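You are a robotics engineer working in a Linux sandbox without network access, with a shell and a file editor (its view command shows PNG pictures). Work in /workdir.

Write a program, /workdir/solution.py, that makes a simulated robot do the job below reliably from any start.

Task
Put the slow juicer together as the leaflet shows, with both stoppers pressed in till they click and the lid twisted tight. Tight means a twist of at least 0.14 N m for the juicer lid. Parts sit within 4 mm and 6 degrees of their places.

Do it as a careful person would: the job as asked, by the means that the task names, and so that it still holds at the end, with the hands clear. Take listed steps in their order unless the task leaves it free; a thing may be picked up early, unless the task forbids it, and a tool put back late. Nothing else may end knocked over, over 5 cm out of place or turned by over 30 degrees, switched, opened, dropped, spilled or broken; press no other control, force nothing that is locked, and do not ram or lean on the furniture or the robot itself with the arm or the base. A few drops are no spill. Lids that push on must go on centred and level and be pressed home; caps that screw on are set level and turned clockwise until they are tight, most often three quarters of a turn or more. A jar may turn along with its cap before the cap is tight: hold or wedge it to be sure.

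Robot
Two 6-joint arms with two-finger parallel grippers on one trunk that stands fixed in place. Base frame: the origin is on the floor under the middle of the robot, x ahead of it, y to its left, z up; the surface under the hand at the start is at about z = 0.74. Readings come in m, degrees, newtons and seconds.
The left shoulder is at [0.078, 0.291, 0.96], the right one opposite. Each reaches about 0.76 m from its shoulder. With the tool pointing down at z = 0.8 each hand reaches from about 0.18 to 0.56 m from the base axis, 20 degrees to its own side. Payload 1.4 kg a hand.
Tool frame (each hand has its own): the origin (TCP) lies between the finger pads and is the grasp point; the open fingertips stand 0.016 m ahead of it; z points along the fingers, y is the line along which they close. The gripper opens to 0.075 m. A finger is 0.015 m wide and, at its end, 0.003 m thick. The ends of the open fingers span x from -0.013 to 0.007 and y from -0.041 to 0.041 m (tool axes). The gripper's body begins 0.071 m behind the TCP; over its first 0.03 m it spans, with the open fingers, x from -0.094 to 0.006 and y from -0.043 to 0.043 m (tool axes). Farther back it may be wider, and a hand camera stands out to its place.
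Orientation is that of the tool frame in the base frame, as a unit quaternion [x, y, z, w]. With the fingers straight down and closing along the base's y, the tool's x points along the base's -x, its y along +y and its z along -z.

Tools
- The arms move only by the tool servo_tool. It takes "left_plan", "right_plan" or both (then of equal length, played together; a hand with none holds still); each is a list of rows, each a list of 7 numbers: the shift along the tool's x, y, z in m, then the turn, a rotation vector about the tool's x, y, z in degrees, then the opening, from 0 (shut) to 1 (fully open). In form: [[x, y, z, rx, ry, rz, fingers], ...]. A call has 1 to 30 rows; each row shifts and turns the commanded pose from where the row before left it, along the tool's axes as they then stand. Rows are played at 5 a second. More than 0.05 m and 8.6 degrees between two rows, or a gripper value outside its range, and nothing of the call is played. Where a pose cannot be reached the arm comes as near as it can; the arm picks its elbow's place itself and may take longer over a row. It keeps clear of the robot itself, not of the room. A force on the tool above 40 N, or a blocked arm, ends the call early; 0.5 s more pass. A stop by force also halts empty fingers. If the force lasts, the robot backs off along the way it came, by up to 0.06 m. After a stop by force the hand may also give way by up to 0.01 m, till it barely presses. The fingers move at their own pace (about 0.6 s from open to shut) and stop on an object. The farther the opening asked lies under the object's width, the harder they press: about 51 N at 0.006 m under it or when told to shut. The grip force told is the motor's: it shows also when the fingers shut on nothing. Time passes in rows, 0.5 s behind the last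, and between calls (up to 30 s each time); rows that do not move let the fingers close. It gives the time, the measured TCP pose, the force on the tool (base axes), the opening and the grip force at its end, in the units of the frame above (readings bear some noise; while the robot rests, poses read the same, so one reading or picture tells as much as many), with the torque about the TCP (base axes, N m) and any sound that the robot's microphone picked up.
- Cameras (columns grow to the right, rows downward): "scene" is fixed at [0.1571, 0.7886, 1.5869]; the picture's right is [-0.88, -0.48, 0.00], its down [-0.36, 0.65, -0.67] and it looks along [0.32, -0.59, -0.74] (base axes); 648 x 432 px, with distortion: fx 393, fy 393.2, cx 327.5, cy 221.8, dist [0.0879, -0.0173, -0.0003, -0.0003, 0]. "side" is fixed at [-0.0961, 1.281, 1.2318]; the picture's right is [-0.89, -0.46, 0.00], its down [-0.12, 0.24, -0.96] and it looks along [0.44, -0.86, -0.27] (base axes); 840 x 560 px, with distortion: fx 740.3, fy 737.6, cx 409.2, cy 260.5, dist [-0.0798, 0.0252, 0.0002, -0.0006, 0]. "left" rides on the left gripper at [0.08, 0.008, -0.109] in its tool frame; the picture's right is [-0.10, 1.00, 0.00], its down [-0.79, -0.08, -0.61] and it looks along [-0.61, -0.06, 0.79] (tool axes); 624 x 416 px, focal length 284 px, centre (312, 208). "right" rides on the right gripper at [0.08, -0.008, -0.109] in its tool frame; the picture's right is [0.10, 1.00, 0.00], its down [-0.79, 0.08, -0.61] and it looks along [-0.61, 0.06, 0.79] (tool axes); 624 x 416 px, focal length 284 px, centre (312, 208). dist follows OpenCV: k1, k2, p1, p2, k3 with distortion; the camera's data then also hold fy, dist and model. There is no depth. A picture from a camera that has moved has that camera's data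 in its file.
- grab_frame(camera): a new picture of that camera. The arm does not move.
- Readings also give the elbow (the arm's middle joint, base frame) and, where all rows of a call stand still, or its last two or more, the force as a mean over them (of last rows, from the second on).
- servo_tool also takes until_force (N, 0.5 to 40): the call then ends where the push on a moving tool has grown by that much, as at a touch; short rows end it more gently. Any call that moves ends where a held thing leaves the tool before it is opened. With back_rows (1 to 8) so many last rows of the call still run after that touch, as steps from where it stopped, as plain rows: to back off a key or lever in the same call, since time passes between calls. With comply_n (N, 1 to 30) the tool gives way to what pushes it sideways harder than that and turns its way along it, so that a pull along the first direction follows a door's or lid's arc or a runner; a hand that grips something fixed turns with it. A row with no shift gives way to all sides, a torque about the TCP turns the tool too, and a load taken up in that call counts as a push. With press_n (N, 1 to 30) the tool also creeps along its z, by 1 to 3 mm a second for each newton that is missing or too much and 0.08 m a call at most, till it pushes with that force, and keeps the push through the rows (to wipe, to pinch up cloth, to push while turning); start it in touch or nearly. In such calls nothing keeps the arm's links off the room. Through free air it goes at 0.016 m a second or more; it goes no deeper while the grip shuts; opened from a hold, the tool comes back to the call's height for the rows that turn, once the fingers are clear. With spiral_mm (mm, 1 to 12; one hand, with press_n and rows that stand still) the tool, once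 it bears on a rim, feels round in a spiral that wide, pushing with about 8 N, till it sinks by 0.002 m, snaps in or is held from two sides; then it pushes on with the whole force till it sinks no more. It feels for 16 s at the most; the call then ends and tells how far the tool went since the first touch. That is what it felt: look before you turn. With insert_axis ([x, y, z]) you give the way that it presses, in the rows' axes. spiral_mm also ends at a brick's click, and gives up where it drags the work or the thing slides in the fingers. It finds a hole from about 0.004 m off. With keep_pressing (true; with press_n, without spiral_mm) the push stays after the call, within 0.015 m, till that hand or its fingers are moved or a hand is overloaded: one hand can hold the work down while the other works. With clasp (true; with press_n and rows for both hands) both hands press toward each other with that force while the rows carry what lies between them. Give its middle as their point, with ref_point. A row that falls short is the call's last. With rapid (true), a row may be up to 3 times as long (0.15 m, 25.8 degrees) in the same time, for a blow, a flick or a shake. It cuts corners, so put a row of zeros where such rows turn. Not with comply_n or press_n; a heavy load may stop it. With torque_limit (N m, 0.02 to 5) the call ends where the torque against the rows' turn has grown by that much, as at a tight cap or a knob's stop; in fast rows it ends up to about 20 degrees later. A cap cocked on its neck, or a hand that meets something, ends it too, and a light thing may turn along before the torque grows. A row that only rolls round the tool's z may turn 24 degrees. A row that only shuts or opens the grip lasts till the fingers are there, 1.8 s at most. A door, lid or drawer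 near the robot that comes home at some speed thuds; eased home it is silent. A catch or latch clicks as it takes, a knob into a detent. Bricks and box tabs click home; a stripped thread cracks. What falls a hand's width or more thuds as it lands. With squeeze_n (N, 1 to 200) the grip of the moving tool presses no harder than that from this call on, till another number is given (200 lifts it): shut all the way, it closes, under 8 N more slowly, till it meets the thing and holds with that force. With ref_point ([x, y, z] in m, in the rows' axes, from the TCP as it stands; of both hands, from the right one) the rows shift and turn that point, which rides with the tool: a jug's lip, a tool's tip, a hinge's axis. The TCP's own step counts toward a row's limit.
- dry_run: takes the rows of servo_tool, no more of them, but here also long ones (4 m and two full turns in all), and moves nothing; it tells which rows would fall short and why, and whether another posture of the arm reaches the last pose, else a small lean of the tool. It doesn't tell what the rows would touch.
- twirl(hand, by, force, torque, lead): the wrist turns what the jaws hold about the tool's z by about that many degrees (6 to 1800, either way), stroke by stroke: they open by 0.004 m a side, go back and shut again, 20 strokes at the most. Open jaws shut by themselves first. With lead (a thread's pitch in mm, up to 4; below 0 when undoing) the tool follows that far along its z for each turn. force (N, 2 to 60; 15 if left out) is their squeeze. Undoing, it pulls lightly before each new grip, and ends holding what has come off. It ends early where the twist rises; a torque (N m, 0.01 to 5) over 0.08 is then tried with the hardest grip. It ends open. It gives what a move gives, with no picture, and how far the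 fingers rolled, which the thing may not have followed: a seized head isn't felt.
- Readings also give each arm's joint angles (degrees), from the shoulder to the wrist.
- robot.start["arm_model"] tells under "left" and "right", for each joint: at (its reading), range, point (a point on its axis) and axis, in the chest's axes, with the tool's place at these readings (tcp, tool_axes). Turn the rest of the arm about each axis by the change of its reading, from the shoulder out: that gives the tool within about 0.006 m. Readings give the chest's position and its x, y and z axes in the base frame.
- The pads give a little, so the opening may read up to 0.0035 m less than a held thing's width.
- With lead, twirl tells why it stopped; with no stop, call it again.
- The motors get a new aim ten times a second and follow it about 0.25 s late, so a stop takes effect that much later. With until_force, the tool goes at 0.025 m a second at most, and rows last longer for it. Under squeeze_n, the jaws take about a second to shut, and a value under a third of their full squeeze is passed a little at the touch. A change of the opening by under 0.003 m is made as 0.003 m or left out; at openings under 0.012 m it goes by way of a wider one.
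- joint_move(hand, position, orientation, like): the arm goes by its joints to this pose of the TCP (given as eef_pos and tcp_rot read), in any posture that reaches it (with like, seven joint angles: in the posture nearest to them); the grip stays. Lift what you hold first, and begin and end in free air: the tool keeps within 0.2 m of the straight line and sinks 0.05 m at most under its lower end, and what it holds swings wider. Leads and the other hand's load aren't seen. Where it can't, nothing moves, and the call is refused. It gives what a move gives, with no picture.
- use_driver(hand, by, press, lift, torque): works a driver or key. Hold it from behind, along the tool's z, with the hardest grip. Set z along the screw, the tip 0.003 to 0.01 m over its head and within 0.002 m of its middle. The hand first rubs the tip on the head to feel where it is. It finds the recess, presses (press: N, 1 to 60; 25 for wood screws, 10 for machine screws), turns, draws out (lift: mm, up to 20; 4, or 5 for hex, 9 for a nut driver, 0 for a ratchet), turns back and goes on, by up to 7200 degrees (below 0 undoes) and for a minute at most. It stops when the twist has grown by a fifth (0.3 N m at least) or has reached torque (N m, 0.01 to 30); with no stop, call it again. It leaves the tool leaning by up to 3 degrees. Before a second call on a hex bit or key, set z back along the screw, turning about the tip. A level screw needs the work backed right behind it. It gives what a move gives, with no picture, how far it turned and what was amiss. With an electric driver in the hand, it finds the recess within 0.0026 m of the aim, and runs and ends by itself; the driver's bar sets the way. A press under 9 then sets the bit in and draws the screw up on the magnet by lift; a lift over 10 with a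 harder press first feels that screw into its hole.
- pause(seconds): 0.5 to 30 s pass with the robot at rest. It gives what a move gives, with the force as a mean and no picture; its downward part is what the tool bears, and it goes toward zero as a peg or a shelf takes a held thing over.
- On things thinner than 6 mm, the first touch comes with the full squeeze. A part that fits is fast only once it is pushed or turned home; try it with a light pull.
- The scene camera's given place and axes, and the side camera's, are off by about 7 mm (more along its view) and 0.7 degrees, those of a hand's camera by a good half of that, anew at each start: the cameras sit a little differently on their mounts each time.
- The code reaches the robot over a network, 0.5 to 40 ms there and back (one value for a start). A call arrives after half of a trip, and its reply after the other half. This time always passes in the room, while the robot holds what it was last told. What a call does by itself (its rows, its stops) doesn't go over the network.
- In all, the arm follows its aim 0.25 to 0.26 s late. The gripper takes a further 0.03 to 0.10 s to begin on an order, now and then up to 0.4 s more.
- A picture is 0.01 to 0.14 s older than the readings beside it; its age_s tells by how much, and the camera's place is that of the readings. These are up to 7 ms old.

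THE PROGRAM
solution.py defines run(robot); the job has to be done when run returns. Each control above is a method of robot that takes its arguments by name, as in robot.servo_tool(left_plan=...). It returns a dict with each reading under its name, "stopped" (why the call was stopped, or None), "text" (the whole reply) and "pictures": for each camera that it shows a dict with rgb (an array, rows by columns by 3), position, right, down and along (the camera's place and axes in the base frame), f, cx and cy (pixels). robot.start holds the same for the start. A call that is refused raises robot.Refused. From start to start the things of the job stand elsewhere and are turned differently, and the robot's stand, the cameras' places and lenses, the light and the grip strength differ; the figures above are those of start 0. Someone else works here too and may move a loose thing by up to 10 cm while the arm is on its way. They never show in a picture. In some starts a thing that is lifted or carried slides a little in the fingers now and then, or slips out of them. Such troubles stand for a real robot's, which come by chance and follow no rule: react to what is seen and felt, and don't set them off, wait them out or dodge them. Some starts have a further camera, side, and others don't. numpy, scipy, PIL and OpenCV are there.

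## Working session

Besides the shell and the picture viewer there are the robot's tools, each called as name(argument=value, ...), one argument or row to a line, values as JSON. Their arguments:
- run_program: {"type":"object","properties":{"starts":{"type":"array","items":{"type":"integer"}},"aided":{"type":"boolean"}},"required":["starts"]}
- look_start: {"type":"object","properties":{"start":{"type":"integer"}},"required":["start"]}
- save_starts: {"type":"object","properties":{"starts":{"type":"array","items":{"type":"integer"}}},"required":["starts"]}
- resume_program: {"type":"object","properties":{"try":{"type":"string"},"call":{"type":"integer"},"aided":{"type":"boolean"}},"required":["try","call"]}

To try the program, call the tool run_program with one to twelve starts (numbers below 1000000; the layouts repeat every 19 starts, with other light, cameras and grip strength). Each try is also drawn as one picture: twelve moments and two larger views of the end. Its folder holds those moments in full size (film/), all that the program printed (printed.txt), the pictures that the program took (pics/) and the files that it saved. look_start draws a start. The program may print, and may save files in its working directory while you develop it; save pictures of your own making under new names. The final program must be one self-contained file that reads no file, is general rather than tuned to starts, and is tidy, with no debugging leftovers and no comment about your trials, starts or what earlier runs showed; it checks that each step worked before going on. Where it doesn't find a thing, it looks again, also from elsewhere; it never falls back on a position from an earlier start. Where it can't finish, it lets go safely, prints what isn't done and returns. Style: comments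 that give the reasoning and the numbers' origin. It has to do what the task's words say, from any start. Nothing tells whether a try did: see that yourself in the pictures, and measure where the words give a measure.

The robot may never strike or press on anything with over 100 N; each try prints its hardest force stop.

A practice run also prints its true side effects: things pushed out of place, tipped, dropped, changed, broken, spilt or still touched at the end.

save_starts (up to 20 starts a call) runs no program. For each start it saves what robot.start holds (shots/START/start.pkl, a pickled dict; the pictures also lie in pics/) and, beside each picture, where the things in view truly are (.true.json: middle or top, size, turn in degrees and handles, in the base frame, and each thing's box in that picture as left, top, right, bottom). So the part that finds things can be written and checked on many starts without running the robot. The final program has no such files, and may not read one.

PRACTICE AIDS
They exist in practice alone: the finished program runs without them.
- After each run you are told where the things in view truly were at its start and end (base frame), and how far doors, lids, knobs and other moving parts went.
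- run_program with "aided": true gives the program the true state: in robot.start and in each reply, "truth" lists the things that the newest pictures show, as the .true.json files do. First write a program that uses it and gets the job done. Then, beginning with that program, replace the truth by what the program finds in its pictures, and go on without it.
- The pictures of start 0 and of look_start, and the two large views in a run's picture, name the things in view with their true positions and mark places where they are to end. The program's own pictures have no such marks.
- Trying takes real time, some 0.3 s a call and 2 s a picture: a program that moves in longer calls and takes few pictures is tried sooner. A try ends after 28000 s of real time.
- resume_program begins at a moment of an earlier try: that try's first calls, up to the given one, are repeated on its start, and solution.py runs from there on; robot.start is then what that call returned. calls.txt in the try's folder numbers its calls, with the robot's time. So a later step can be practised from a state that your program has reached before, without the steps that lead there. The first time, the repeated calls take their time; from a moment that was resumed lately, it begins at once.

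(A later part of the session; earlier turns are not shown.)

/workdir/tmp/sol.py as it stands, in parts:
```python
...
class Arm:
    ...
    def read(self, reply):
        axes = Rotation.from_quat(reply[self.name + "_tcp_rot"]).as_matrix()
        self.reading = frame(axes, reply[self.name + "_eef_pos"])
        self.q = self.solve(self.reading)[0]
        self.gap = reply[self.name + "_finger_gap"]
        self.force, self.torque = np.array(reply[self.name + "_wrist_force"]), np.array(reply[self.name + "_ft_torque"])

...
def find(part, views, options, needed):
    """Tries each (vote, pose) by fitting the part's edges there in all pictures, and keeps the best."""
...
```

```bash
cd /workdir && cat src/b_shapes.py
```

```text
# ---------------------------------------------------------------------------
# Shapes. They serve to predict edges in a picture and to keep clear of things.
# ---------------------------------------------------------------------------

# Brightness and two colour differences, so that a coloured edge stands out from a shadow's.
OPPONENT = np.array([[1 / 3, 1 / 3, 1 / 3], [0.7, -0.7, 0], [0.35, 0.35, -0.7]])
# The paints as the cameras show them (red, green, blue) where the table reads 0.5.
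GREY, BLACK, RED, ORANGE, GREEN, WHITE, BROWN, MESH, STEEL, CLEAR = range(10)
PAINT = np.array([(.5, .5, .5), (.2, .2, .2), (.58, .14, .14), (.85, .5, .14), (.22, .55, .24),
                  (.82, .82, .79), (.42, .25, .14), (.42, .43, .45), (.4, .4, .4), (.5, .53, .52)]) @ OPPONENT.T


class Shape:
    """Turned surfaces and boxes, given in mm from the middle of the thing's foot."""
    CELL = 0.5 * MM
    FAR = 0.1  # distances are worked out up to this far

    def __init__(self, lean=0, yaws=(0,), margin=0):
        self.cones, self.boxes, self.notches, self.fields = [], [], [], {}
        self.radius = self.height = 0.0
        self.stance = turn(X, -lean * DEG)  # how it stands on the table
        self.yaws = np.array(yaws) * DEG  # the turns at which it looks different
        self.margin = margin * MM  # how much farther the arms, but for their cameras, keep off it

    def lathe(self, paint, *profile, x=0, sharp=True):
        """Turns a line of (radius, height) points about an upright axis. Only sharp ones give edges."""
        points = np.array(profile) * MM
        self.cones += [(x * MM, *a, *b, paint, sharp) for a, b in zip(points, points[1:])]
        self.radius = max(self.radius, abs(x) * MM + points[:, 0].max())
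        self.height = max(self.height, points[:, 1].max())
        return self

    def box(self, paint, *spans):
        corners = np.sort(np.transpose(spans), 0) * MM
        self.boxes.append((corners, paint))
        self.radius = max(self.radius, norm(abs(corners[:, :2]).max(0)))
        self.height = max(self.height, corners[1, 2])
        return self

    def notch(self, *spans):
        self.notches.append(np.sort(np.transpose(spans), 0) * MM)
        return self

    def in_notch(self, points):
        inside = np.zeros(len(points), bool)
        for low, high in self.notches:
            inside |= np.all((points > low) & (points < high), -1)
        return inside

    def ball(self):
        return np.array([0, 0, self.height / 2]), np.hypot(self.radius, self.height / 2)

    @cached_property
    def skin(self):
        """Points about a centimetre apart on all turned surfaces and box edges."""
        points = [self.outline(np.array([1.0, 0, 0]), 0.01)[0]]
        for x, r0, z0, r1, z1, _, sharp in self.cones:
            for r, z in np.linspace((r0, z0), (r1, z1), int(abs(z1 - z0) / 0.015) + 2)[1:-1 if sharp else None]:
                angle = np.arange(0, 2 * np.pi, 0.012 / max(r, MM))
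                points.append(np.c_[x + r * np.cos(angle), r * np.sin(angle), np.full(len(angle), z)])
        return np.vstack(points)

    @cached_property
    def corners(self):
        bounds = np.array([self.skin.min(0) - self.margin, self.skin.max(0) + self.margin])
        return np.array([bounds[pick, range(3)] for pick in np.ndindex(2, 2, 2)])

    @cached_property
    def falls(self):
        """Its other ways to lie on the table: on each side of its outline that has its middle over it."""
        profile = np.array([cone[1:5] for cone in self.cones if cone[0] == 0]).reshape(-1, 2)
        hull, middle, poses = footprint(np.r_[profile, profile * [-1, 1]])[:, 0], self.skin.mean(0), []
        for a, b in zip(hull, np.roll(hull, -1, 0)):
            along = unit(b - a)
            if a[0] > 0 and b[1] > 0 and -3 * MM < (middle[1:] - a) @ along < norm(b - a) + 3 * MM:
                pose = turn(X, -np.arctan2(along[1], along[0]))
                pose = shift(0, -apply(pose, middle)[Y], -apply(pose, (0, *a))[Z]) @ pose
                poses += [pose @ turn(Z, roll) for roll in (self.yaws[::2] if along[1] else [0])]
        return [pose for pose in poses if apply(pose, self.skin)[:, Z].min() > -2 * MM]

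    def cast(self, eye, rays):
        """Depth, paint, upward share of the normal and face number of each ray's first opaque hit."""
        hits = np.tile([np.inf, GREY, 0, -1], (len(rays), 1))

        def take(depth, valid, paint, upward, face):
            i = np.flatnonzero(valid & (depth > 0) & (depth < hits[:, 0]))
            if self.notches:
                i = i[~self.in_notch(eye + rays[i] * depth[i, None])]
            for column, value in enumerate((depth, paint, upward, face)):
                hits[i, column] = value[i] if np.ndim(value) else value

        dx, dy, dz = rays.T
        with np.errstate(all="ignore"):
            for face, (x, r0, z0, r1, z1, paint, _) in enumerate(self.cones):
                ex, ey = eye[0] - x, eye[1]
                if paint == CLEAR:
                    continue
                if z0 == z1:
                    t = (z0 - eye[2]) / dz
                    r = np.hypot(ex + t * dx, ey + t * dy)
                    take(t, (r - r0) * (r - r1) <= 0, paint, np.sign(eye[2] - z0), face)
                    continue
                slope = (r1 - r0) / (z1 - z0)
                r_eye, dr = r0 + slope * (eye[2] - z0), slope * dz
                a, b = dx * dx + dy * dy - dr * dr, ex * dx + ey * dy - r_eye * dr
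                root = np.sqrt(b * b - a * (ex * ex + ey * ey - r_eye * r_eye))
                for sign in (-1, 1):
                    t = (sign * root - b) / a
                    z = eye[2] + t * dz
                    take(t, (z - z0) * (z - z1) <= 0, paint, sign * slope / np.hypot(1, slope), face)
            for k, (corners, paint) in enumerate(self.boxes):
                t = (corners[:, None] - eye) / rays
                enter, axis = t.min(0).max(1), t.min(0).argmax(1)
                take(enter, enter < t.max(0).min(1), paint, -np.sign(dz) * (axis == Z), 100 + 3 * k + axis)
        return hits

    def outline(self, eye, spacing):
        """Points, tangents and paints along all rims, box edges and the sides as seen from the eye."""
        pieces, rims = [], {}

        def line(a, b, paint):
            n = int(np.ceil(norm(b - a) / spacing))
            points = a + np.outer((np.arange(n) + 0.5) / n, b - a)
            pieces.append(np.c_[points, np.tile([*unit(b - a), paint], (n, 1))])

        for x, r0, z0, r1, z1, paint, sharp in self.cones:
            if not sharp:
                continue
            rims.setdefault((x, r0, z0), paint)
            rims.setdefault((x, r1, z1), paint)
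            if z0 != z1:
                cosine = (r0 + (r1 - r0) / (z1 - z0) * (eye[2] - z0)) / np.hypot(eye[0] - x, eye[1])
                for sign in (-1, 1) if abs(cosine) < 0.95 else ():
                    angle = np.arctan2(eye[1], eye[0] - x) + sign * np.arccos(cosine)
                    out = np.array([np.cos(angle), np.sin(angle), 0])
                    line([x, 0, z0] + r0 * out, [x, 0, z1] + r1 * out, paint)
        for (x, r, z), paint in rims.items():
            angle = np.linspace(0, 2 * np.pi, int(np.ceil(2 * np.pi * r / spacing)), endpoint=False)
            c, s, one = np.cos(angle), np.sin(angle), np.ones_like(angle)
            pieces.append(np.c_[x + r * c, r * s, z * one, -s, c, 0 * one, paint * one])
        for corners, paint in self.boxes:
            for pick in np.ndindex(2, 2, 2):
                for axis in np.flatnonzero(np.array(pick) == 0):
                    start = corners[pick, range(3)]
                    line(start, np.where(np.arange(3) == axis, corners[1], start), paint)
        table = np.vstack(pieces)
        table = table[~self.in_notch(table[:, :3])]
        return table[:, :3], table[:, 3:6], table[:, 6].astype(int)

    def distance(self, points):
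        """How far the points are from the surface; turned surfaces are looked up by radius and height."""
        if self.cones and not self.fields:
            size = ((np.array([self.height + 2 * self.FAR, self.radius + self.FAR])) / self.CELL).astype(int)
            for axis in {cone[0] for cone in self.cones}:
                drawing = np.ones(size, np.uint8)
                for _, *ends, _, _ in (cone for cone in self.cones if cone[0] == axis):
                    cells = np.round((np.reshape(ends, (2, 2)) + [0, self.FAR]) / self.CELL).astype(int)
                    cv2.line(drawing, *map(tuple, cells.tolist()), 0)
                drawing = cv2.morphologyEx(drawing, cv2.MORPH_OPEN, np.ones((9, 9)))  # fills the walls
                self.fields[axis] = cv2.distanceTransform(drawing, cv2.DIST_L2, 5) * self.CELL
        nearest = np.full(len(points), self.FAR + self.margin)
        for axis, field in self.fields.items():
            row = np.clip((points[:, 2] + self.FAR) / self.CELL + 0.5, 0, field.shape[0] - 1)
            column = np.minimum(np.hypot(points[:, 0] - axis, points[:, 1]) / self.CELL + 0.5, field.shape[1] - 1)
            nearest = np.minimum(nearest, field[row.astype(int), column.astype(int)])
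        for (low, high), _ in self.boxes:
            nearest = np.minimum(nearest, norm(points - np.clip(points, low, high), axis=1))
        return nearest


def make_shapes():
    """The parts' sizes, from fitting these very shapes to close pictures of them from all sides."""
    def cup(paint):
        return (Shape().lathe(paint, (25.1, 0), (28.5, 85), (25.45, 85))
                .lathe(paint, (25.45, 85), (22.5, 3), (0, 3), sharp=False))

    # On base and bowl, -x is the pulp side with the wide spout and +x the juice side.
    base = (Shape(yaws=range(0, 180, 10)).box(BLACK, (-134, 134), (-68.8, 68.8), (0, 9.9))
            .lathe(RED, (59.7, 9.9), (59.7, 116.2))
            .lathe(BLACK, (59.7, 116.2), (59.7, 131.9), (55.5, 131.9), (55.5, 125), (6.9, 125))
            .lathe(STEEL, (6.9, 125), (6.9, 135.2), (5.2, 135.2), (5.2, 157), (0, 157)))
    bowl = (Shape(yaws=range(0, 180, 10)).lathe(CLEAR, (54, 0), (54, 58), (51.2, 58))
            .lathe(CLEAR, (51.2, 58), (51.2, 3), (9, 3), sharp=False))
    cage = (Shape(yaws=range(0, 180, 20)).lathe(WHITE, (49.3, 53), (49.3, 66), (45.3, 66), (45.3, 53), (49.3, 53))
            .lathe(WHITE, (49.4, 0), (49.4, 7.8), (44.3, 7.8), (44.3, 0)))
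    for side, spout in ((-1, 16.7), (1, 11.6)):
        base.lathe(BLACK, (31.4, 9.9), (31.4, 15.9), (27.4, 15.9), (27.4, 9.9), x=98.6 * side)
        base.notch((40 * side, 70 * side), (-spout - 2.5, spout + 2.5), (125.3, 140))
        bowl.box(BLACK, (53 * side, 99.4 * side), (-spout, spout), (0, 18.9))
        bowl.lathe(BLACK, (11.9, 18.9), (11.9, 27.3), (8.1, 27.3), (8.1, 18.9), x=79.9 * side)
        cage.box(WHITE, (45.2 * side, 48.3 * side), (-3.9, 3.9), (7.8, 53))
        cage.box(ORANGE, (-3.9, 3.9), (45.2 * side, 48.3 * side), (7.8, 53))
    return {
        "base": base, "bowl": bowl, "cage": cage, "pulp cup": cup(BLACK), "juice cup": cup(CLEAR),
        "sieve": (Shape().lathe(MESH, (18.3, 0), (20.6, 13.8))
                  .lathe(GREEN, (20.6, 13.8), (29, 13.8), (29, 25), (25.2, 25), (20.5, 13.9))
                  .lathe(MESH, (20.5, 13.9), (17.3, 1), (0, 1), sharp=False)),
        "seal": Shape().lathe(ORANGE, (13.9, 0), (13.9, 7.6), (7.7, 7.6), (7.7, 0)),
        "screen": (Shape().lathe(BLACK, (29.4, 0), (29.4, 5)).lathe(MESH, (29.4, 5), (42.9, 63.9))
                   .lathe(BLACK, (42.9, 63.9), (43, 78), (39.3, 78))
                   .lathe(BLACK, (39.3, 78), (39.3, 63.9), (27.4, 5), (16, 5), sharp=False)),
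        "auger": (Shape().lathe(BROWN, (20.8, 0), (20.8, 5))
                  .lathe(BROWN, (20.8, 5), (29, 45), (27, 54), (8.8, 68), sharp=False)
                  .lathe(BROWN, (8.8, 68), (8.8, 86), (7, 88), (0, 88))),
        "stopper": Shape().lathe(ORANGE, (7, 0), (7, 6.3), (11.5, 6.3), (11.5, 18.3), (10.45, 20), (0, 20)),
        "lid": (Shape().lathe(BLACK, (58, 0), (58, 12.7), (54.1, 12.7), (54.1, 0))
                .lathe(CLEAR, (50.7, 12.7), (50.7, 39.7), (21.2, 57.8), (21.2, 105), (18, 105))),
        "hopper": (Shape().lathe(RED, (25, 0), (25, 15.4), (42.3, 33.3), (42.3, 44), (38.6, 44))
                   .lathe(RED, (38.6, 44), (38.6, 35), (19, 15.4), (19, 0), sharp=False)),
        "pusher": Shape().lathe(BLACK, (16.6, 0), (16.6, 52), (21.9, 52), (21.9, 55.5), (11.8, 55.5),
                                (11.8, 91.2), (8.9, 96), (0, 96)),
        # The leaflet leans back and faces the robot. Its black panel tells it from the walls.
        "leaflet": (Shape(lean=30, yaws=range(-130, -49, 5)).box(WHITE, (-210, 210), (0, 4), (4, 306))
                    .box(BLACK, (87, 195), (-0.5, 0), (23, 80)).box(RED, (123, 159), (-1, 0), (34, 70))
                    .box(BLACK, (-5, 42), (-0.5, 0), (24, 62)).box(RED, (-176, -146), (-0.5, 0), (48, 70))),
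        # The robot's own slab and mast, measured in the room cameras' pictures, from table height.
        # The arm's own guard halts it about 2 cm before them.
        "stand": (Shape(margin=20).box(BLACK, (-85, 155), (-435, 435), (58, 130))
                  .box(BLACK, (-85, -15), (-35, 35), (130, 900))),
    }


SHAPES = make_shapes()


# A way to hold a part, in mm: the width between the pads, the height of the fingertips' lowest point, the radius of
# the wall that is pinched (0: across the whole part) and how far the pads go past the part's middle.
Hold = namedtuple("Hold", "width lowest wall past", defaults=(0, 0))
# Of several holds the first is the surest; the later ones are for the end of the reach or for tight places.
CUP_HOLDS = [Hold(56.5, 63), Hold(3, 70, wall=26.8), Hold(56.5, 70, past=-4), Hold(3, 76.5, wall=26.8),
             Hold(56.5, 77, past=-3)]
SIEVE_HOLDS = [Hold(57.6, 15), Hold(57.6, 15.5, past=-4)]
BOWL_HOLDS = [Hold(3, 39, wall=52.6), Hold(3, 44, wall=52.6, past=-4), Hold(3, 48, wall=52.6, past=-4)]
SEAL_HOLDS = [Hold(24.5, 1, past=1), Hold(24.5, 2.5, past=2)]
RING_HOLDS = [Hold(4, 11.5, wall=29.4)]  # the low rings on the base's tray
STOPPER_HOLDS = [Hold(23.4, 9.5), Hold(23.4, 10.5, past=4)]  # 3 mm over the collar, which would take the push

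# One step of the leaflet, in mm. The part ends on a support, at (x, z) in that one's axes. On its way down it has
# to be over everything at "over" and centred at "entry" above that seat; at "rest" it stops unless it is pushed or
# turned. Its turn on the seat counts up to "period" degrees. The squeeze is in N.
Step = namedtuple("Step", "support x z over entry rest period squeeze holds")
STEPS = {
    "pulp cup": Step("base", -98.6, 12, 4, 4, 0, 10, 20, CUP_HOLDS),
    "juice cup": Step("base", 98.6, 12, 4, 4, 0, 10, 20, CUP_HOLDS),
    "sieve": Step("juice cup", 0, 71.2, 14, 2, 0, 10, 20, SIEVE_HOLDS),
    "bowl": Step("base", 0, 125, 32, 32, 0, 360, 40, BOWL_HOLDS),
    "seal": Step("base", 0, 129, 55, 29, 23, 10, 3, SEAL_HOLDS),  # more squeeze would press it oval
    "cage": Step("bowl", 0, 4, 55, 55, 0, 180, 30, [Hold(4, 56.5, wall=47.3)]),
    "screen": Step("bowl", 0, 4, 66, 29, 0, 10, 30, [Hold(3.7, 69.5, wall=41.1)]),  # the fingers open over the cage
    "auger": Step("base", 0, 137, 70, 21, 15, 10, 40, [Hold(17.6, 71)]),
    "pulp stopper": Step("bowl", -79.9, 21.3, 6.3, 6.3, 2, 10, 40, STOPPER_HOLDS),
    "juice stopper": Step("bowl", 79.9, 21.3, 6.3, 6.3, 2, 10, 40, STOPPER_HOLDS),
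    "lid": Step("bowl", 0, 50, 50, 20, 4, 10, 30, [Hold(42.4, 78)]),
    "hopper": Step("lid", 0, 90, 15, 15, 0, 10, 30, [Hold(3.7, 34.5, wall=40.4)]),
    "pusher": Step("hopper", 0, -34, 78, 49, 0, 10, 30, [Hold(23.6, 76)]),
}
# A part that lies on its side may also be taken by its body.
FALLEN_HOLDS = {"auger": [Hold(55, 32)], "pusher": [Hold(33.2, 25)], "hopper": [Hold(50, 1)],
                **dict.fromkeys(("pulp cup", "juice cup"), [Hold(54, 40), Hold(52, 16)])}
TWISTED = ("auger", "lid")
# Half way home and leaning by less than so many degrees, these can't simply be lifted off again.
STICKING = {"seal": 20, "lid": 6}
```

```bash
cd /workdir && cat src/e_xfind.py; cat dev/t47.py dev/t50.py
```

```text
# ---------------------------------------------------------------------------
# Finding a thing anywhere on the table.
# ---------------------------------------------------------------------------

WHOLE_TABLE = np.array([(0.1, -0.75), (0.95, 0.75)])  # a little more than the arms can reach
# Weights of brightness, the two colour differences and edge strength. Shadows make brightness the least sure.
WEIGHTS = np.array([0.6, 1, 1, 0.12], np.float32)


def unexplained(world, view):
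    """The picture's colours and edge strength, and a last channel that is 0 where something known is seen."""
    size, rows, columns = 4, *view.covered.shape
    pixels = np.stack(np.meshgrid(np.arange(1.5, columns, size), np.arange(1.5, rows, size)), -1)
    rays = unit(np.dstack([(pixels - view.centre) / view.f, np.ones(pixels.shape[:2])]))
    known = np.isfinite(cast_scene(world.scene(view), rays.reshape(-1, 3))[:, 0]).reshape(rays.shape[:2])
    known = cv2.resize(known.astype(np.uint8), (columns, rows), interpolation=cv2.INTER_NEAREST)
    free = 1 - cv2.dilate(known | view.covered | view.own_hand, np.ones((5, 5), np.uint8)).astype(np.float32)
    edge = sum(np.sum(slope ** 2, 2) for slope in view.slope(1.0))
    edge /= edge + 9 * np.median(edge)  # half strength at three times the picture's grain
    return np.dstack([view.colour, edge]) * WEIGHTS * free[..., None], free


def expected(shape, pose, points, eyes, blur):
    """What the eyes would see toward these points, on average, if the shape stood at that pose."""
    total = 0
    for eye in apply(inv(pose), eyes):
        rays = unit(apply(inv(pose), points.reshape(-1, 3)) - eye)
        rims, _, paints = shape.outline(eye, blur)
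        off = np.full(len(rays), np.inf)
        if CLEAR in paints:
            off = cKDTree(unit(rims[paints == CLEAR] - eye)).query(rays)[0] * norm(eye)
        total += np.c_[PAINT[shape.cast(eye, rays)[:, 1].astype(int)], np.exp(-0.5 * (off / blur) ** 2)]
    return (total * WEIGHTS / len(eyes)).astype(np.float32).reshape(*points.shape[:-1], 4)


def candidates(world, shape, views, area, stance, yaws):
    """The likeliest poses of a thing on the table, each with a vote from 0 to 1.

    All pictures are laid onto a few level planes and averaged. What truly is there stays sharp in that
    average and the rest smears out, so it can be matched with the same average made from the shape."""
    body = apply(stance, shape.skin)
    radius = norm(body[:, :2], axis=1).max()
    cell = np.clip(radius / 12, 2.5 * MM, 10 * MM)
    levels = np.linspace(2 * MM, min(body[:, Z].max() - 1 * MM, 0.085), 4)
    reach = int(radius / cell) + 4

    def planes(xs, ys):
        return np.stack(np.meshgrid(levels, xs, ys, indexing="ij"), -1)[..., [1, 2, 0]]

    places = planes(*(np.arange(low - reach * cell, high + reach * cell, cell) for low, high in area.T))
    places = (places + [0, 0, TABLE]).astype(np.float32)
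    total, weight, eyes = 0, 0, []
    for view in views:
        camera = world.camera(view)
        eyes.append(camera[:3, 3] - [*area.mean(0), TABLE])
        pixels = view.pixels(apply(inv(camera).astype(np.float32), places)).reshape(-1, places.shape[2], 2)
        features, free = unexplained(world, view)
        total, weight = total + view.at(features, pixels), weight + view.at(free, pixels)
    # One picture's worth of bare table goes in too, so that a place seen by few counts for less.
    bare = np.float32([*PAINT[GREY], 0.2]) * WEIGHTS
    seen = ((total + 0.5 * bare) / (weight[..., None] + 0.5)).reshape(*places.shape[:-1], 4)
    channels = 4 if any(cone[5] == CLEAR for cone in shape.cones) else 3
    seen, window, votes = seen[..., :channels], planes(*[np.arange(-reach, reach + 1) * cell] * 2), []
    for yaw in yaws:
        pose = turn(Z, yaw) @ stance
        model = expected(shape, pose, window, np.array(eyes[::len(eyes) // 5 + 1]), cell)[..., :channels]
        near = shape.distance(apply(inv(pose), window.reshape(-1, 3))).reshape(window.shape[:-1]) < 4 * cell
        alike = apart = 0
        for plane, pattern, mask in zip(seen, model, near.any(0, keepdims=True).astype(np.float32).repeat(4, 0)):
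            pattern = (pattern - np.average(pattern.reshape(-1, channels), 0, mask.ravel())) * mask[..., None]
            alike += sum(cv2.filter2D(plane[..., k], -1, pattern[..., k]) for k in range(channels))
            apart += (np.sum(pattern ** 2) + cv2.filter2D(np.sum(plane ** 2, 2), -1, mask)
                      - np.sum(cv2.filter2D(plane, -1, mask) ** 2, 2) / mask.sum())
        votes.append(2 * alike / apart)
    yaws, votes = yaws[np.argmax(votes, 0)], np.max(votes, 0)
    found, spots = [], places[0, ..., :2]
    votes[np.any((spots < area[0]) | (spots > area[1]), -1)] = -1
    for _ in range(5):
        best = np.unravel_index(votes.argmax(), votes.shape)
        found.append((votes[best], shift(*spots[best], TABLE) @ turn(Z, yaws[best]) @ stance))
        votes[norm(spots - spots[best], axis=-1) < max(0.6 * radius, 0.02)] = -1
    return found


def likeness(world, view, paint):
    """How much each pixel looks like that paint, from 0 to 1; where something known is seen, about undecided."""
    def hue(colour):
        return np.concatenate([0.12 * np.log(colour[..., :1] + 0.05), colour[..., 1:] / (colour[..., :1] + 0.1)], -1)

    seen, wanted = hue(cv2.GaussianBlur(view.colour, (0, 0), 1)) - hue(PAINT[GREY]), hue(PAINT[paint]) - hue(PAINT[GREY])
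    if paint == BLACK:
        share = seen @ wanted / (wanted @ wanted) - 3 * norm(seen[..., 1:], axis=2)
    else:  # against the surroundings, as the table mirrors more colour than clear plastic has
        coarse = cv2.medianBlur(cv2.resize(seen.astype(np.float32), (16, 11), interpolation=cv2.INTER_AREA), 5)
        share = (seen - cv2.resize(coarse, seen.shape[1::-1]))[..., 1:] @ wanted[1:] / (wanted[1:] @ wanted[1:])
    share = np.clip(2 * share - 0.5, 0, 1)
    return np.where(unexplained(world, view)[1], share, 0.3 + 0.3 * share).astype(np.float32)


def by_colour(part, views, area):
    """Poses, turned any way, in which a part of one colour lies within patches of that colour in all pictures."""
    shape, random, middle = part.shape, np.random.default_rng(0), part.shape.ball()[0]
    maps = [(view, inv(part.world.camera(view)), likeness(part.world, view, shape.cones[0][5])) for view in views]
    skin = random.permutation(shape.skin)[:100] - middle

    def cover(points):
        return np.mean([view.at(image, view.pixels(apply(eye, points)), 0.3).mean(1) for view, eye, image in maps], 0)

    def above_table(poses):
        return raised(poses, np.maximum(TABLE - apply(poses, skin)[..., Z].min(1), 0))

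    spots = np.stack(np.meshgrid(*(np.arange(*span, 0.01) for span in area.T), TABLE + middle[Z]), -1).reshape(-1, 3)
    spot = spots[cover(spots[:, None] + 0.6 * skin[:20]).argmax()]
    # Many random turns each climb to their own best, in ever smaller steps; the worst drop out on the way.
    poses = above_table(shift(*spot) @ nudge(np.c_[np.zeros((60, 3)), Rotation.random(60, 0).as_rotvec()]))
    for scale in 0.8 ** np.arange(14):
        steps = scale * random.normal(size=(40, 6)) * np.repeat([0.3 * shape.radius, 15 * DEG], 3)
        steps[0] = 0
        tried = above_table((poses[:, None] @ nudge(steps)).reshape(-1, 4, 4))
        votes = cover(apply(tried, skin))
        best = votes.reshape(-1, len(steps)).argmax(1) + len(steps) * np.arange(len(poses))
        best = best[np.argsort(-votes[best])[:-3]]
        poses = tried[best]
    return [(vote, pose @ shift(*-middle)) for k, (vote, pose) in enumerate(zip(votes[best], poses))
            if np.all(poses[:k, :3, Z] @ pose[:3, Z] < np.cos(30 * DEG))]


def likely_poses(part, views, area, fallen=False):
    """The best candidates for a part that stands or, if it may have fallen, lies or leans in any way."""
    def best(options, count):
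        options.sort(key=lambda option: -option[0])
        return [option for option in options[:count] if option[0] > 0.7 * options[0][0]]

    shape = part.shape
    options = candidates(part.world, shape, views, area, shape.stance, shape.yaws)
    if fallen and not shape.boxes and len({cone[5] for cone in shape.cones}) == 1:
        turned = [option for option in by_colour(part, views, area) if part.name != "seal" or option[1][Z, Z] > 0]
        return best(turned, 8) + best(options, 3)  # the seal is the same either way up
    lying = [candidates(part.world, shape, views, area, stance, np.arange(0, 360, 15) * DEG)
             for stance in (shape.falls if fallen else ())]
    return sorted(best(options, 5) + best(sum(lying, []), 5), key=lambda option: -option[0])


def lettering(world, views, side):
    """How bright the tray is where PULP and JUICE would be printed if they were on this side."""
    x, y = np.meshgrid(np.r_[-116:-80:4, 82:118:4], side * np.arange(42, 54, 3))
    points, light = np.c_[x.ravel(), y.ravel(), np.full(x.size, 10)] * MM, []
    for view in views:
        seen = apply(inv(world.camera(view)) @ world.base.pose(), points)
        free = view.shows(seen) & (cast_scene(world.scene(view), unit(seen))[:, 0] > norm(seen, axis=1) - 5 * MM)
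        light += list(view.at(view.colour, view.pixels(seen))[free, 0])
    return np.median(light) if light else 0


def find(part, views, options, needed):
    """Tries each (vote, pose) by fitting the part's edges there in all pictures, and keeps the best."""
    world, part.known, last = part.world, False, part.pose()
    before, trials = (world.state, world.covariance, part.rest, part.parent, part.play), []
    for vote, pose in options:
        # The nearest pictures go first. The base has to start with the room cameras, as the arms still err.
        if part is not world.base:
            views = sorted(views, key=lambda view: norm(world.camera(view)[:3, 3] - pose[:3, 3]))
        standing = np.allclose(pose[Z], part.shape.stance[Z] + [0, 0, 0, TABLE])
        across = 3 + 0.06 * part.shape.radius / MM
        # Off the table top the lean is in doubt. A poor first picture can mislead a wide search, so a narrow one too.
        doubts = [spread(across, 0.15, 0.15, 8)] if standing else [spread(across, across, lean, 8) for lean in (1, 8)]
        play = STANDING if standing else LYING
        for doubt, yaw in product(doubts, (0, np.pi) if part.name == "bowl" else (0,)):
            world.state, world.covariance = (np.copy(array) for array in before[:2])
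            part.put(pose @ turn(Z, yaw), doubt, play=play)
            fits = [world.fit_part(view, part) for view in views]
            support = np.sqrt([fit.support for fit in fits])
            quality = support @ [fit.quality for fit in fits] / (support.sum() + 5)
            if quality > needed:
                trials.append((quality + 0.3 * vote, (world.state, world.covariance, part.rest, None, play), quality))
    world.state, world.covariance, part.rest, part.parent, part.play = max([(0, before), *trials], key=lambda t: t[0])[1]
    part.known = bool(trials)
    part.quality = max([t[2] for t in trials if t[0] == max(u[0] for u in trials)] or [0])  # DEV
    if part.known and part is world.base:
        # Its two ends look alike. At first the lettering tells them apart, later the way it stood before.
        if world.table is None:
            wrong_way = lettering(world, views, 1) > lettering(world, views, -1)
        else:
            wrong_way = part.pose()[:, X] @ last[:, X] < 0
        if wrong_way:
            part.put(part.pose() @ turn(Z, np.pi), STANDING)
    return part.known
# saves the searches after drops as small cases: tmp/cases/*.pkl
import sys,os,re;from build import load;from replay import *
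S=load('aid','rec');os.makedirs('/workdir/tmp/cases',exist_ok=True)
for run in sys.argv[1:]:
    d=pickle.load(open(f'/workdir/runs/{run}/log.pkl','rb'));L=open(f'/workdir/runs/{run}/trace.txt').read().splitlines();name=None
    for i,l in enumerate(L):
        m=re.match(r'== \d+ (.*?) (left|right)',l)
        if m: name=m[1]
        m=re.match(r'  !! (\d+) \w+ Dropped',l)
        if not m: continue
        a=int(m[1]);e=next((x for x in L[i+1:] if 'sought' in x or 'nowhere' in x),None)
        if not e: continue
        b=int(re.search(r'\d+',e)[0]);n=max(k for k in d['marks'] if k<=a+1)
        log=[x for x in d['log'][a:b]]
        pickle.dump(dict(start=d['start'],mark=d['marks'][n],name=name,log=log,before=[x[2] for x in d['log'][:a] if 'left_eef_pos' in x[2]][-1]),open(f'/workdir/tmp/cases/{run}_{a:04d}_{name.replace(" ","")}.pkl','wb'));print(run,a,b,name)
from t48 import *
globals().update({k:v for k,v in vars(S).items() if not k.startswith('__')})
for pat in sys.argv[1:]:
    W,p,views,T,last=case(glob.glob('/workdir/tmp/cases/*%s*'%pat)[0],8)
    find(p,views,likely_poses(p,views,around(p),True),.3);line=pat
    for q in W.parts.values():
        if not q.known: q.put(shift(2,0,TABLE),STANDING)
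    for j in range(4):
        t0=time.time()
        try: c=plan_carry(p)
        except NoWay: line+=' NW';break
        if not np.isfinite(c.cost): line+=' XXX';break
        line+=' %s w%.0f t%.0f/%.0f (%.0fs)'%(c.hand.name[0],c.grip.width*1000,np.arccos(-c.grasp(p)[2,2])/DEG,c.cost,time.time()-t0)
        if c.spot is None: break
        line+='>' if lean_of(c.spot)<.1 else '~';p.put(c.goal(p),STANDING)
    print(line)
```

```bash
cd /workdir && grep -n -A22 "== .* seal" runs/041_start145/trace.txt | cut -c1-170 | head -60; cat runs/041_start145/printed.txt | cut -c1-400 | tail -5; cat runs/041_start136/printed.txt | cut -c1-400 | tail -5
```

```text
57:== 198 seal left tilt30 cost3.3 
58-    look 200 q0.69 n62 j2 L1  at[441. -82.  -0.] err[ 0 -1 -1] foot0 tilt0 gap42.6
59-    look 204 q0.70 n71 j1 L1  at[441. -82.  -0.] err[ 0 -1 -1] foot0 tilt0 gap42.6
60-    look 207 q0.57 n71 j2 L1  at[441. -82.  -0.] err[ 0 -1 -1] foot0 tilt0 gap42.6
61-    held 211 q0.55 n44 j0 L1  at[441. -83.  38.] err[ 1  0 -1] foot38 tilt0 gap25.1
62-    held 213 q0.55 n46 j0 L1  off[ 0.6 -1.  71.6] lean1 err[ 0  1 -1] foot201 tilt0 gap25.1
63-    held 218 q0.52 n46 j0 L1  off[ 0.2  0.5 35.3] lean0 err[ 0  0 -1] foot165 tilt1 gap25.1
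64-    held 222 q0.51 n43 j5 L1  off[ 1.   0.1 23.1] lean0 err[ 0  0 -3] foot153 tilt3 gap25.8
65-  descend 222 True aside [0. 0.] F [ 3. -1.  5.]
66-  finished 230 True  off[ -6.1   2.2 -10.9] lean2 err[ -6   2 -15] foot131 tilt3 F [-1.  0. 25.] T [-1.8 -1.1 -0.1]
67-    seen 234 q0.51 n56 j1 L1  off[ 0.5 -0.2  1.8] lean1 err[ 1  0 -2] foot131 tilt3
68-  moved 234 seal True
69-== 234 cage left tilt35 cost2.5 
70-    look 236 q0.63 n484 j1 L1  at[417. 396.   0.] err[-2  1 -1] foot0 tilt0 gap22.3
71-    look 240 q0.59 n502 j1 L1  at[417. 396.   0.] err[-2  1 -1] foot0 tilt0 gap22.3
72-    look 243 q0.53 n563 j1 L1  at[417. 396.   0.] err[-2  1 -1] foot0 tilt0 gap22.3
73-    held 247 q0.55 n550 j1 L1  at[416. 397.  39.] err[-2  1  0] foot38 tilt1 gap4.6
74-    held 249 q0.60 n416 j0 L1  off[ 1.2  0.8 69.7] lean1 err[-1  0 -1] foot199 tilt0 gap4.6
75-    held 254 q0.61 n420 j0 L1  off[-1.3  0.  60. ] lean0 err[-1  0  0] foot189 tilt0 gap4.6
76-    held 268 q0.47 n458 j0 L1  off[ 0.4 -0.3  0.1] lean1 err[-1  0  0] foot129 tilt0 gap4.6
77-  descend 268 True aside [0. 0.] F [ 2. -0.  3.]
78-    seen 272 q0.65 n407 j0 L1  off[ 0.8 -0.4  0.1] lean0 err[-1  0  0] foot129 tilt0
79-  moved 272 cage True
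[52 a part has slipped out of the fingers] <sought 68 pulp cup> (jui-) juicup? (jui-) (jui-) juicup sie bow sea cag scr aug pulsto juisto lid hop? hop pus
OFF seal[0. 0. 3.] t3 y0 | calls 569 real 1124 cpu 123
<pulled 69 [559.6 57.9]> pulcup? pulcup juicup? juicup [196 a part has slipped out of the fingers] <sought 212 sieve at[364.> (cag+) sie? sie bow sea cag scr aug pulsto juisto lid hop pus
all seated | calls 661 real 1443 cpu 200
```

```bash
cd /workdir && cat src/f_hand.py
```

```text
# ---------------------------------------------------------------------------
# Moving an arm without touching anything.
# ---------------------------------------------------------------------------

def eased(length):
    """Shares of a way that is so many full rows long; it starts and ends gently, or the soft joints swing."""
    count = int(length) + 3
    speed = np.minimum(np.minimum(np.arange(count), np.arange(count)[::-1]) + 0.7, 2.5)
    return np.cumsum(speed) / speed.sum()


def raised(pose, height):
    return shift(z=height) @ pose


def backed_off(tool, distance):
    """The empty hand comes and goes halfway between upright and along its fingers."""
    away = unit([0, 0, 1] - tool[..., :3, Z]) * distance
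    return shift(*np.moveaxis(away, -1, 0)) @ tool


PARKED = (0.22, 0.5, 1.02, 30, 15)  # out of the other arm's way and of the room cameras' sight lines


class Hand(Arm):
    TRAVEL_ROOM = 15 * MM  # kept on the way: the tool sags by a centimetre while it moves

    @property
    def other(self):
        return next(arm for arm in self.world.arms if arm is not self)

    def clearance(self, q, gap, skip=(), load=None, extra=(), later=False):
        """For each row of joint readings, the least distance to anything, up to 3 cm.

        The load is a shape with its pose in tool axes; extra are more shapes with their poses.
        Later, the other arm will be parked."""
        frames, hand = self.true_links(q), hand_balls(round(gap, 3))
        if load:
            rim = apply(load[1], load[0].skin)
            hand = np.vstack([hand, np.c_[rim, np.zeros(len(rim))]])
        links, link_radii = self.link_balls(frames)
        outer = LINK_BALLS[:, 0] >= 2
        places = np.concatenate([apply(frames[-1], hand[:, :3]), links[:, outer]], 1)
        radii = np.r_[hand[:, 3], link_radii[outer] + 0.015]  # the motors' edges stand out of the links' balls
        guarded = np.r_[hand[:, X] < 0.01, link_radii[outer] > 0]
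        # The fingertips have to go down to the table for flat parts, so they get 3 mm of credit there.
        # While a part's place is unknown, all that is lower than the tallest loose part counts as taken.
        floor = TABLE + 0.11 * any(not self.world.parts[name].known for name in STEPS)
        least = np.minimum((places[..., Z] - radii - floor + 3 * MM * (radii == 0)).min(1), 0.03)
        low, high = (places - radii[:, None]).min(1) - 0.03, (places + radii[:, None]).max(1) + 0.03
        for shape, pose in self.world.things(self.load, *skip) + list(extra):
            corners = apply(pose, shape.corners)
            start, end = corners.min(0), corners.max(0)
            near = np.flatnonzero(np.all((low < end) & (high > start), 1))
            reach = radii[:, None] + 0.03
            i, j = np.nonzero(np.all((places[near] + reach > start) & (places[near] - reach < end), 2))
            gaps = shape.distance(apply(inv(pose), places[near[i], j])) - radii[j] - shape.margin * guarded[j]
            np.minimum.at(least, near[i], gaps)
        # The other arm and this arm's own first links, against the larger balls and a tenth of the small ones.
        coarse = (radii > 0) | (np.arange(len(radii)) % 10 == 0)
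        there, sizes = self.other.balls(self.other.posture(*PARKED) if later else self.other.q)
        gaps = cdist(places[:, coarse].reshape(-1, 3), there) - sizes - 0.02
        least = np.minimum(least, (gaps.min(1).reshape(len(q), -1) - radii[coarse]).min(1))
        coarse[len(hand):] = False
        coarse &= np.r_[abs(hand[:, X] + TOOL[0, 3]) > 0.04, np.zeros(outer.sum(), bool)]
        inner = LINK_BALLS[:, 0] <= 2
        gaps = norm(places[:, coarse, None] - links[:, None, inner], axis=3) - link_radii[inner]
        return np.minimum(least, (gaps.min(2) - radii[coarse]).min(1))

    def posture(self, x, y, z, heading, tilt):
        """Joint readings for a pose given in m and degrees for the left hand, or for its mirror image."""
        return self.joints_for(tool_at(x, y * self.side, z, heading * DEG * self.side, tilt * DEG))[0]

    def carried(self):
        return self.load and (self.load.shape, inv(self.pose()) @ self.load.pose())

    def length(self, a, b):
        """About how far the hand goes between two postures; the factors are the joints' levers in m."""
        return norm((a - b) * [0.55, 0.55, 0.45, 0.25, 0.2, 0.16], axis=-1)

    def route(self, goal):
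        """Postures to go through to the goal: the shortest free way among more and more random ones."""
        random, ends, load = np.random.default_rng(0), np.array([self.q, goal]), self.carried()
        gap, tools, nodes = max(self.gap, self.opening), self.true_links(ends)[-1], ends
        room = np.minimum(self.TRAVEL_ROOM, self.clearance(ends, gap, load=load) - 1.5 * MM)

        @lru_cache(None)
        def free(i, j):
            q = np.linspace(nodes[i], nodes[j], int(self.length(nodes[i], nodes[j]) / 0.012) + 5)
            # Near an end that is itself close to something, the room asked for grows gradually.
            needed = np.minimum((room + 0.12 * self.length(q[:, None], ends)).min(1), self.TRAVEL_ROOM)
            return np.all(self.clearance(q, gap, load=load) >= needed)

        # Mostly the way leads up and toward the shoulder. At the end of the reach it may have to go sideways.
        for count, up, across in (0, 0, 0), (40, 0.08, 0.04), (120, 0.05, 0.06), (240, 0.06, 0.07):
            if count:
                vias = between(*tools, random.choice([0, 0, 0.25, 0.5, 0.75, 1, 1], count))
                offsets = random.normal([0, 0, up], [across, across, 0.7 * up], (count, 3))
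                vias[:, :3, 3] += offsets * random.uniform(0.4, 2, (count, 1))
                vias[:, :2, 3] += (self.shoulder[:2] - vias[:, :2, 3]) * random.uniform(0, 3 * up, (count, 1))
                q = np.clip(self.joints_for(vias)[0], JOINT_LOW, JOINT_HIGH)
                nodes = np.vstack([nodes, q[self.clearance(q, gap, load=load) > self.TRAVEL_ROOM]])
            cost = self.length(nodes[:, None], nodes) + 0.05  # a link that is blocked gets cost 0
            # Links are tried only as a way needs them. In a hard case those at the two ends are all tried first.
            links = [(i, j) for i in (0, 1) for j in range(2, len(nodes)) if count > 40]
            for _ in range(60 + 2 * count):
                for i, j in links:
                    cost[i, j] = cost[j, i] = cost[i, j] * free(i, j)
                total, previous = dijkstra(cost, indices=1, return_predecessors=True)
                if np.isinf(total[0]):
                    break
                way = [0]
                while way[-1] != 1:
                    way.append(previous[way[-1]])
                links = [sorted(link) for link in zip(way, way[1:])]
                if all(free(*link) for link in links):
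                    return nodes[way[1:]]
        raise NoWay(f"the {self.name} hand finds no free way")

    def play(self, aims, **options):
        """Sends the rows that lead through these poses, given as the readings show them."""
        aims = np.array([self.aim, *aims])
        steps = step_between(aims[:-1], aims[1:]) / [1, 1, 1, DEG, DEG, DEG]
        rows = [[*step, self.opening / FULL_GAP] for step in steps.tolist()]
        self.aim, robot = aims[-1], self.world.robot
        for part in np.array_split(rows, -(-len(rows) // 30)):
            try:
                reply = robot.servo_tool(**{self.name + "_plan": part.tolist()}, **options)
            except robot.Refused as refusal:
                self.aim = self.reading
                raise Trouble(str(refusal)) from refusal
            for arm in self.world.arms:
                arm.read(reply)
            self.world.clicks += "snap" in str(reply.get("heard"))
            if reply["stopped"] or any("out of reach" in key for key in reply):
                self.aim = self.reading
                if "left the tool" in str(reply["stopped"]):
                    raise Dropped("a part has slipped out of the fingers")
                if reply["stopped"]:
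                    raise Trouble(reply["stopped"])
                return

    def travel(self, goal):
        """Goes by a free way to these joint readings."""
        q, aims = self.q, []
        for via in self.route(goal):
            # A row may be 0.05 m and 8.6 degrees long; a load is carried at three quarters of that pace.
            tools = self.links(np.linspace(q, via, 21))[-1]
            steps = 20 * step_between(tools[:-1], tools[1:]) / np.repeat([0.046, 8 * DEG], 3)
            length = norm(steps.reshape(-1, 3), axis=1).max() / (0.75 if self.load else 1)
            aims += list(self.links(q + np.outer(np.r_[eased(length), 1], via - q))[-1])
            q = via
        self.play(aims)
        if self.length(self.q, goal) > 0.05:
            raise Trouble(f"the {self.name} hand is held up on its way")
        # Rows are relative, so the aim is only reckoned. At rest in free air the reading tells about where it is.
        self.aim, self.trim = between(self.aim, self.reading, 0.3), np.zeros(3)

    def aim_for(self, tool, push=(0, 0, 0)):
        """The aim at which the tool has this true pose while its fingertips push with that force."""
        q, room = self.joints_for(tool)
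        if np.min(room) < -5 * DEG:  # less than that is made up by the margins, or missed by a few millimetres
            raise NoWay(f"the {self.name} hand can't reach that far")
        q = np.clip(q, JOINT_LOW - 2 * DEG, JOINT_HIGH + 2 * DEG)
        tips = apply(self.links(q + 1e-6 * np.eye(7, 6, -1))[-1], PAD)
        return self.links(q + (tips[1:] - tips[0]) / 1e-6 @ push / STIFFNESS)[-1]

    def slide(self, tool, pace=20 * MM, push=(0, 0, 0)):
        """Goes straight to a true tool pose."""
        goal = shift(*self.trim) @ self.aim_for(tool, push)
        step = step_between(self.aim, goal)
        length = max(norm(step[:3]) / pace, norm(step[3:]) / (5 * DEG))
        self.play(between(self.aim, goal, eased(length)))

    def steer(self, tool):
        """A slide through free air. Friction leaves the joints short of their aim; the next slide makes up for it."""
        self.slide(tool)
        missing = self.aim_for(tool)[:3, 3] - self.reading[:3, 3]
        self.trim = np.clip(self.trim + 0.6 * np.clip(missing, -4 * MM, 4 * MM), -10 * MM, 10 * MM)
        return missing

    def line_up(self, tool, within, level=False):
        """Steers to a pose, if need be a few times. Returns by how much it is missed, with level only sideways."""
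        for _ in range(3):
            missed = norm(self.steer(tool)[:3 - level])
            if missed < within:
                break
        return missed

    def relax(self):
        """Takes off what push is left."""
        self.play(between(self.aim, shift(*self.trim) @ self.reading, eased(1)))

    def wiggle(self):
        """Two small circles. A chamfer can't centre a part against the joints' friction, unless these move."""
        angles, radii = np.arange(18) * 45 * DEG, np.r_[2, [4] * 14, 2, 0, 0] * MM
        self.play(shift(radii * np.cos(angles), radii * np.sin(angles)) @ self.aim)

    def back_off(self, distance, move=backed_off):
        """Backs off, or rises, by that much or as far as the joints allow."""
        tools = np.array([move(self.pose(), share * distance) for share in np.linspace(0, 1, 12)])
        reached = np.cumprod(self.joints_for(tools)[1] > -4 * DEG).sum()
        if reached > 1 and distance > 0:
            self.slide(tools[reached - 1])

    def fingers(self, opening, **options):
        self.opening = opening
        self.play([self.aim], **options)

    def look(self, watched=None):
        return self.world.study(self.world.view(self.name), watched)
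```

```bash
cd /workdir && for r in runs/03[3-9]_* runs/04*; do python3 - "$r" <<'E'
import sys,re
r=sys.argv[1]
try: L=open(r+'/trace.txt').read().splitlines()
except: sys.exit()
cur=None
for i,l in enumerate(L):
    if l.startswith('=='): cur=l
    if cur and ' seal ' in cur and 'finished' in l and 'True' in l:
        s=next((x for x in L[i+1:i+4] if 'seen' in x),'')
        print(r[5:],' '.join(cur.split()[3:6]),'|',l[l.find('err'):],'| seen',s[s.find('off'):])
E
done | cut -c1-230
```

```text
033_start101 left tilt30 cost5.6 | err[ -4   2 -11] foot129 tilt0 F [ 1. -1. 24.] T [-0.6 -0.4  0.2] | seen off[-0.6  0.1  0.1] lean1 err[ 0  0 -1] foot129 tilt0
033_start105 left tilt20 cost3.0 | err[-3  1 -8] foot129 tilt0 F [ 0.  1. 22.] T [-1.7 -2.6  0.3] | seen off[-0.6 -0.2  0.3] lean1 err[0 0 0] foot129 tilt0
033_start108 right tilt30 cost3.8 | err[ -5  -2 -10] foot129 tilt0 F [ 3.  0. 22.] T [ 1.1 -0.9  0.6] | seen off[-0.8 -0.4  0. ] lean1 err[-1  0 -1] foot129 tilt0
033_start113 left tilt25 cost3.0 | err[-2  2 -9] foot129 tilt0 F [ 0.  0. 20.] T [ 0.2 -1.4 -0.2] | seen off[-1.  -0.1  0.4] lean1 err[0 0 0] foot129 tilt0
033_start98 left tilt30 cost4.7 | err[ -5   2 -11] foot129 tilt0 F [ 2. -2. 21.] T [-0.2 -0.1 -0.1] | seen off[-0.6  0.3 -0.2] lean1 err[ 0  0 -1] foot129 tilt0
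034_start11 left tilt25 cost3.2 | err[ -3   2 -10] foot129 tilt0 F [ 0. -2. 21.] T [ 1.8 -1.8  0.2] | seen off[-1.   0.1  0.3] lean1 err[-1  0  0] foot129 tilt0
034_start14 left tilt30 cost3.2 | err[ -4   1 -10] foot129 tilt0 F [-2. -1. 22.] T [ 0.4 -2.9  0.2] | seen off[-0.8 -0.1 -0.2] lean1 err[-1 -1 -1] foot129 tilt0
034_start4 left tilt30 cost3.5 | err[ -3   2 -11] foot129 tilt180 F [ 1.  0. 21.] T [-0.7 -3.   0.1] | seen off[-0.5  0.2  0. ] lean1 err[ 0  0 -1] foot129 tilt180
034_start7 left tilt30 cost3.6 | err[ -4   3 -11] foot129 tilt1 F [-2. -0. 22.] T [ 0.9 -2.7 -0.3] | seen off[-0.7  0.1  0.1] lean1 err[ 0  0 -1] foot129 tilt1
036_start17 right tilt25 cost3.2 | err[-5 -2 -9] foot129 tilt0 F [-0. -0. 21.] T [ 1.3  0.5 -0.1] | seen off[-0.7 -0.4  0.3] lean1 err[-1  0  0] foot129 tilt0
036_start18 left tilt25 cost3.1 | err[-3  2 -9] foot129 tilt0 F [ 3. -0. 21.] T [-1.  0.  0.] | seen off[-0.7  0.   0.1] lean1 err[-1  0 -1] foot129 tilt0
036_start2 left tilt25 cost3.1 | err[ -3   2 -10] foot129 tilt0 F [ 1. -3. 22.] T [ 1.8 -1.7  0.3] | seen off[-0.3  0.5  0.2] lean1 err[ 0  0 -1] foot129 tilt0
036_start4 left tilt30 cost3.4 | err[ -4   3 -10] foot129 tilt0 F [-2.  0. 22.] T [-1.4 -3.6 -0.3] | seen off[-0.4  0.5  0. ] lean1 err[ 0  1 -1] foot129 tilt0
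037_start115 left tilt25 cost3.1 | err[ -5   0 -10] foot129 tilt0 F [ 3. -1. 22.] T [-1.3  1.4 -0.3] | seen off[-0.6  0.  -0. ] lean1 err[-1  0 -1] foot129 tilt0
037_start117 left tilt30 cost5.7 | err[ -3   2 -11] foot129 tilt1 F [ 2. -2. 20.] T [ 0.5 -2.   0.5] | seen off[-0.8 -0.3  0.6] lean1 err[ 0 -1  0] foot129 tilt1
037_start120 left tilt30 cost4.1 | err[ -4   3 -10] foot129 tilt0 F [-1.  1. 23.] T [-0.4 -1.2  0.5] | seen off[-0.8 -0.1  0.2] lean1 err[-1  0 -1] foot129 tilt0
037_start123 right tilt34 cost8.6 | err[ -4  -2 -14] foot128 tilt11 F [-1. -1. 22.] T [-0.5  0.3  0.4] | seen off[-0.6  0.3  0.5] lean1 err[ 1  0 -2] foot129 tilt9
037_start124 left tilt20 cost3.0 | err[-3  2 -8] foot129 tilt0 F [ 0.  0. 21.] T [-0.8 -1.3  0. ] | seen off[-0.6  0.3  0.1] lean1 err[ 0  0 -1] foot129 tilt0
037_start127 right tilt30 cost5.9 | err[ -4  -1 -12] foot129 tilt0 F [ 1. -0. 22.] T [ 1.3 -0.5  0.1] | seen off[-0.9 -0.  -0. ] lean1 err[-1  0 -1] foot129 tilt0
039_start114 left tilt30 cost3.8 | err[ -6   2 -11] foot129 tilt0 F [ 1. -2. 21.] T [-0.4 -0.7  0. ] | seen off[-0.4  0.2  0. ] lean2 err[ 0  0 -1] foot129 tilt0
039_start116 right tilt25 cost3.0 | err[-5 -4 -9] foot129 tilt0 F [-0.  0. 23.] T [0.9 0.4 0. ] | seen off[-0.2 -0.6  0.5] lean2 err[ 0 -1  0] foot129 tilt0
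039_start118 left tilt30 cost3.3 | err[-6  3 -9] foot129 tilt0 F [-1. -1. 24.] T [-0.6 -1.  -0.7] | seen off[-0.4 -0.2  0.4] lean2 err[0 0 0] foot129 tilt0
039_start119 left tilt25 cost3.3 | err[-4  2 -8] foot129 tilt0 F [ 0.  1. 23.] T [-2.6 -0.8 -0.2] | seen off[-0.2  0.2  0.1] lean1 err[ 1  0 -1] foot129 tilt0
039_start121 left tilt30 cost3.6 | err[ -6   3 -12] foot129 tilt2 F [-0. -0. 26.] T [ 0.  -0.9 -0.3] | seen off[-0.3  0.1  0.5] lean1 err[ 0  0 -1] foot129 tilt2
039_start142 right tilt30 cost3.8 | err[ -4  -3 -10] foot129 tilt0 F [ 1.  1. 24.] T [ 0.2  0.4 -0.1] | seen off[-0.5 -0.1  0.3] lean2 err[1 0 0] foot129 tilt0
040_start122 left tilt25 cost3.1 | err[-5  5 -9] foot129 tilt180 F [-1.  1. 24.] T [-0.4 -0.8  0.5] | seen off[-0.2  0.2 -0.1] lean2 err[ 0  0 -1] foot129 tilt180
040_start125 left tilt22 cost4.0 | err[-3  2 -9] foot129 tilt0 F [-1. -0. 21.] T [-0.5 -1.  -0.2] | seen off[-0.7  0.   0.3] lean2 err[-1  0  0] foot129 tilt0
040_start126 left tilt30 cost3.4 | err[ -6   2 -10] foot129 tilt0 F [-2.  0. 23.] T [-0.5 -1.4 -0.2] | seen off[-0.5  0.2  0.1] lean2 err[ 0  0 -1] foot129 tilt0
040_start128 left tilt30 cost3.2 | err[-5  2 -8] foot129 tilt0 F [-1. -1. 21.] T [ 1.2 -1.3  0.4] | seen off[-0.7 -0.5  0.2] lean2 err[-1 -1  0] foot129 tilt0
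040_start129 right tilt25 cost3.4 | err[-3 -4 -9] foot129 tilt0 F [ 1.  2. 22.] T [-0.3 -0.4 -0.1] | seen off[-0.1 -0.7  0.2] lean2 err[ 0 -1 -1] foot129 tilt0
040_start130 left tilt27 cost4.3 | err[ -5   2 -10] foot129 tilt0 F [ 1. -0. 23.] T [ 0.5 -0.2 -0.8] | seen off[-0.6  0.1  0.1] lean2 err[ 0  0 -1] foot129 tilt0
041_start131 right tilt25 cost3.1 | err[-6 -1 -9] foot129 tilt0 F [ 1.  0. 22.] T [1.1 0.7 0.6] | seen off[-0.2  0.  -0.4] lean1 err[ 0  1 -1] foot129 tilt0
041_start132 left tilt25 cost3.0 | err[ -4   3 -10] foot129 tilt0 F [-1.  0. 21.] T [-0.6 -0.6 -0.2] | seen off[-0.3 -0.2 -0.3] lean1 err[ 1  0 -1] foot129 tilt0
041_start136 left tilt30 cost5.5 | err[ -6   2 -12] foot129 tilt0 F [-1.  0. 20.] T [ 0.2 -1.2  0.6] | seen off[-0.4 -0.2 -0.7] lean1 err[ 0  0 -1] foot129 tilt0
041_start145 left tilt30 cost3.3 | err[ -6   2 -15] foot131 tilt3 F [-1.  0. 25.] T [-1.8 -1.1 -0.1] | seen off[ 0.5 -0.2  1.8] lean1 err[ 1  0 -2] foot131 tilt3
041_start146 left tilt30 cost4.7 | err[ -5   3 -11] foot129 tilt0 F [-2.  1. 23.] T [-1.8 -0.7 -0.5] | seen off[-0.4 -0.5 -0.2] lean1 err[ 0 -1 -1] foot129 tilt0
```

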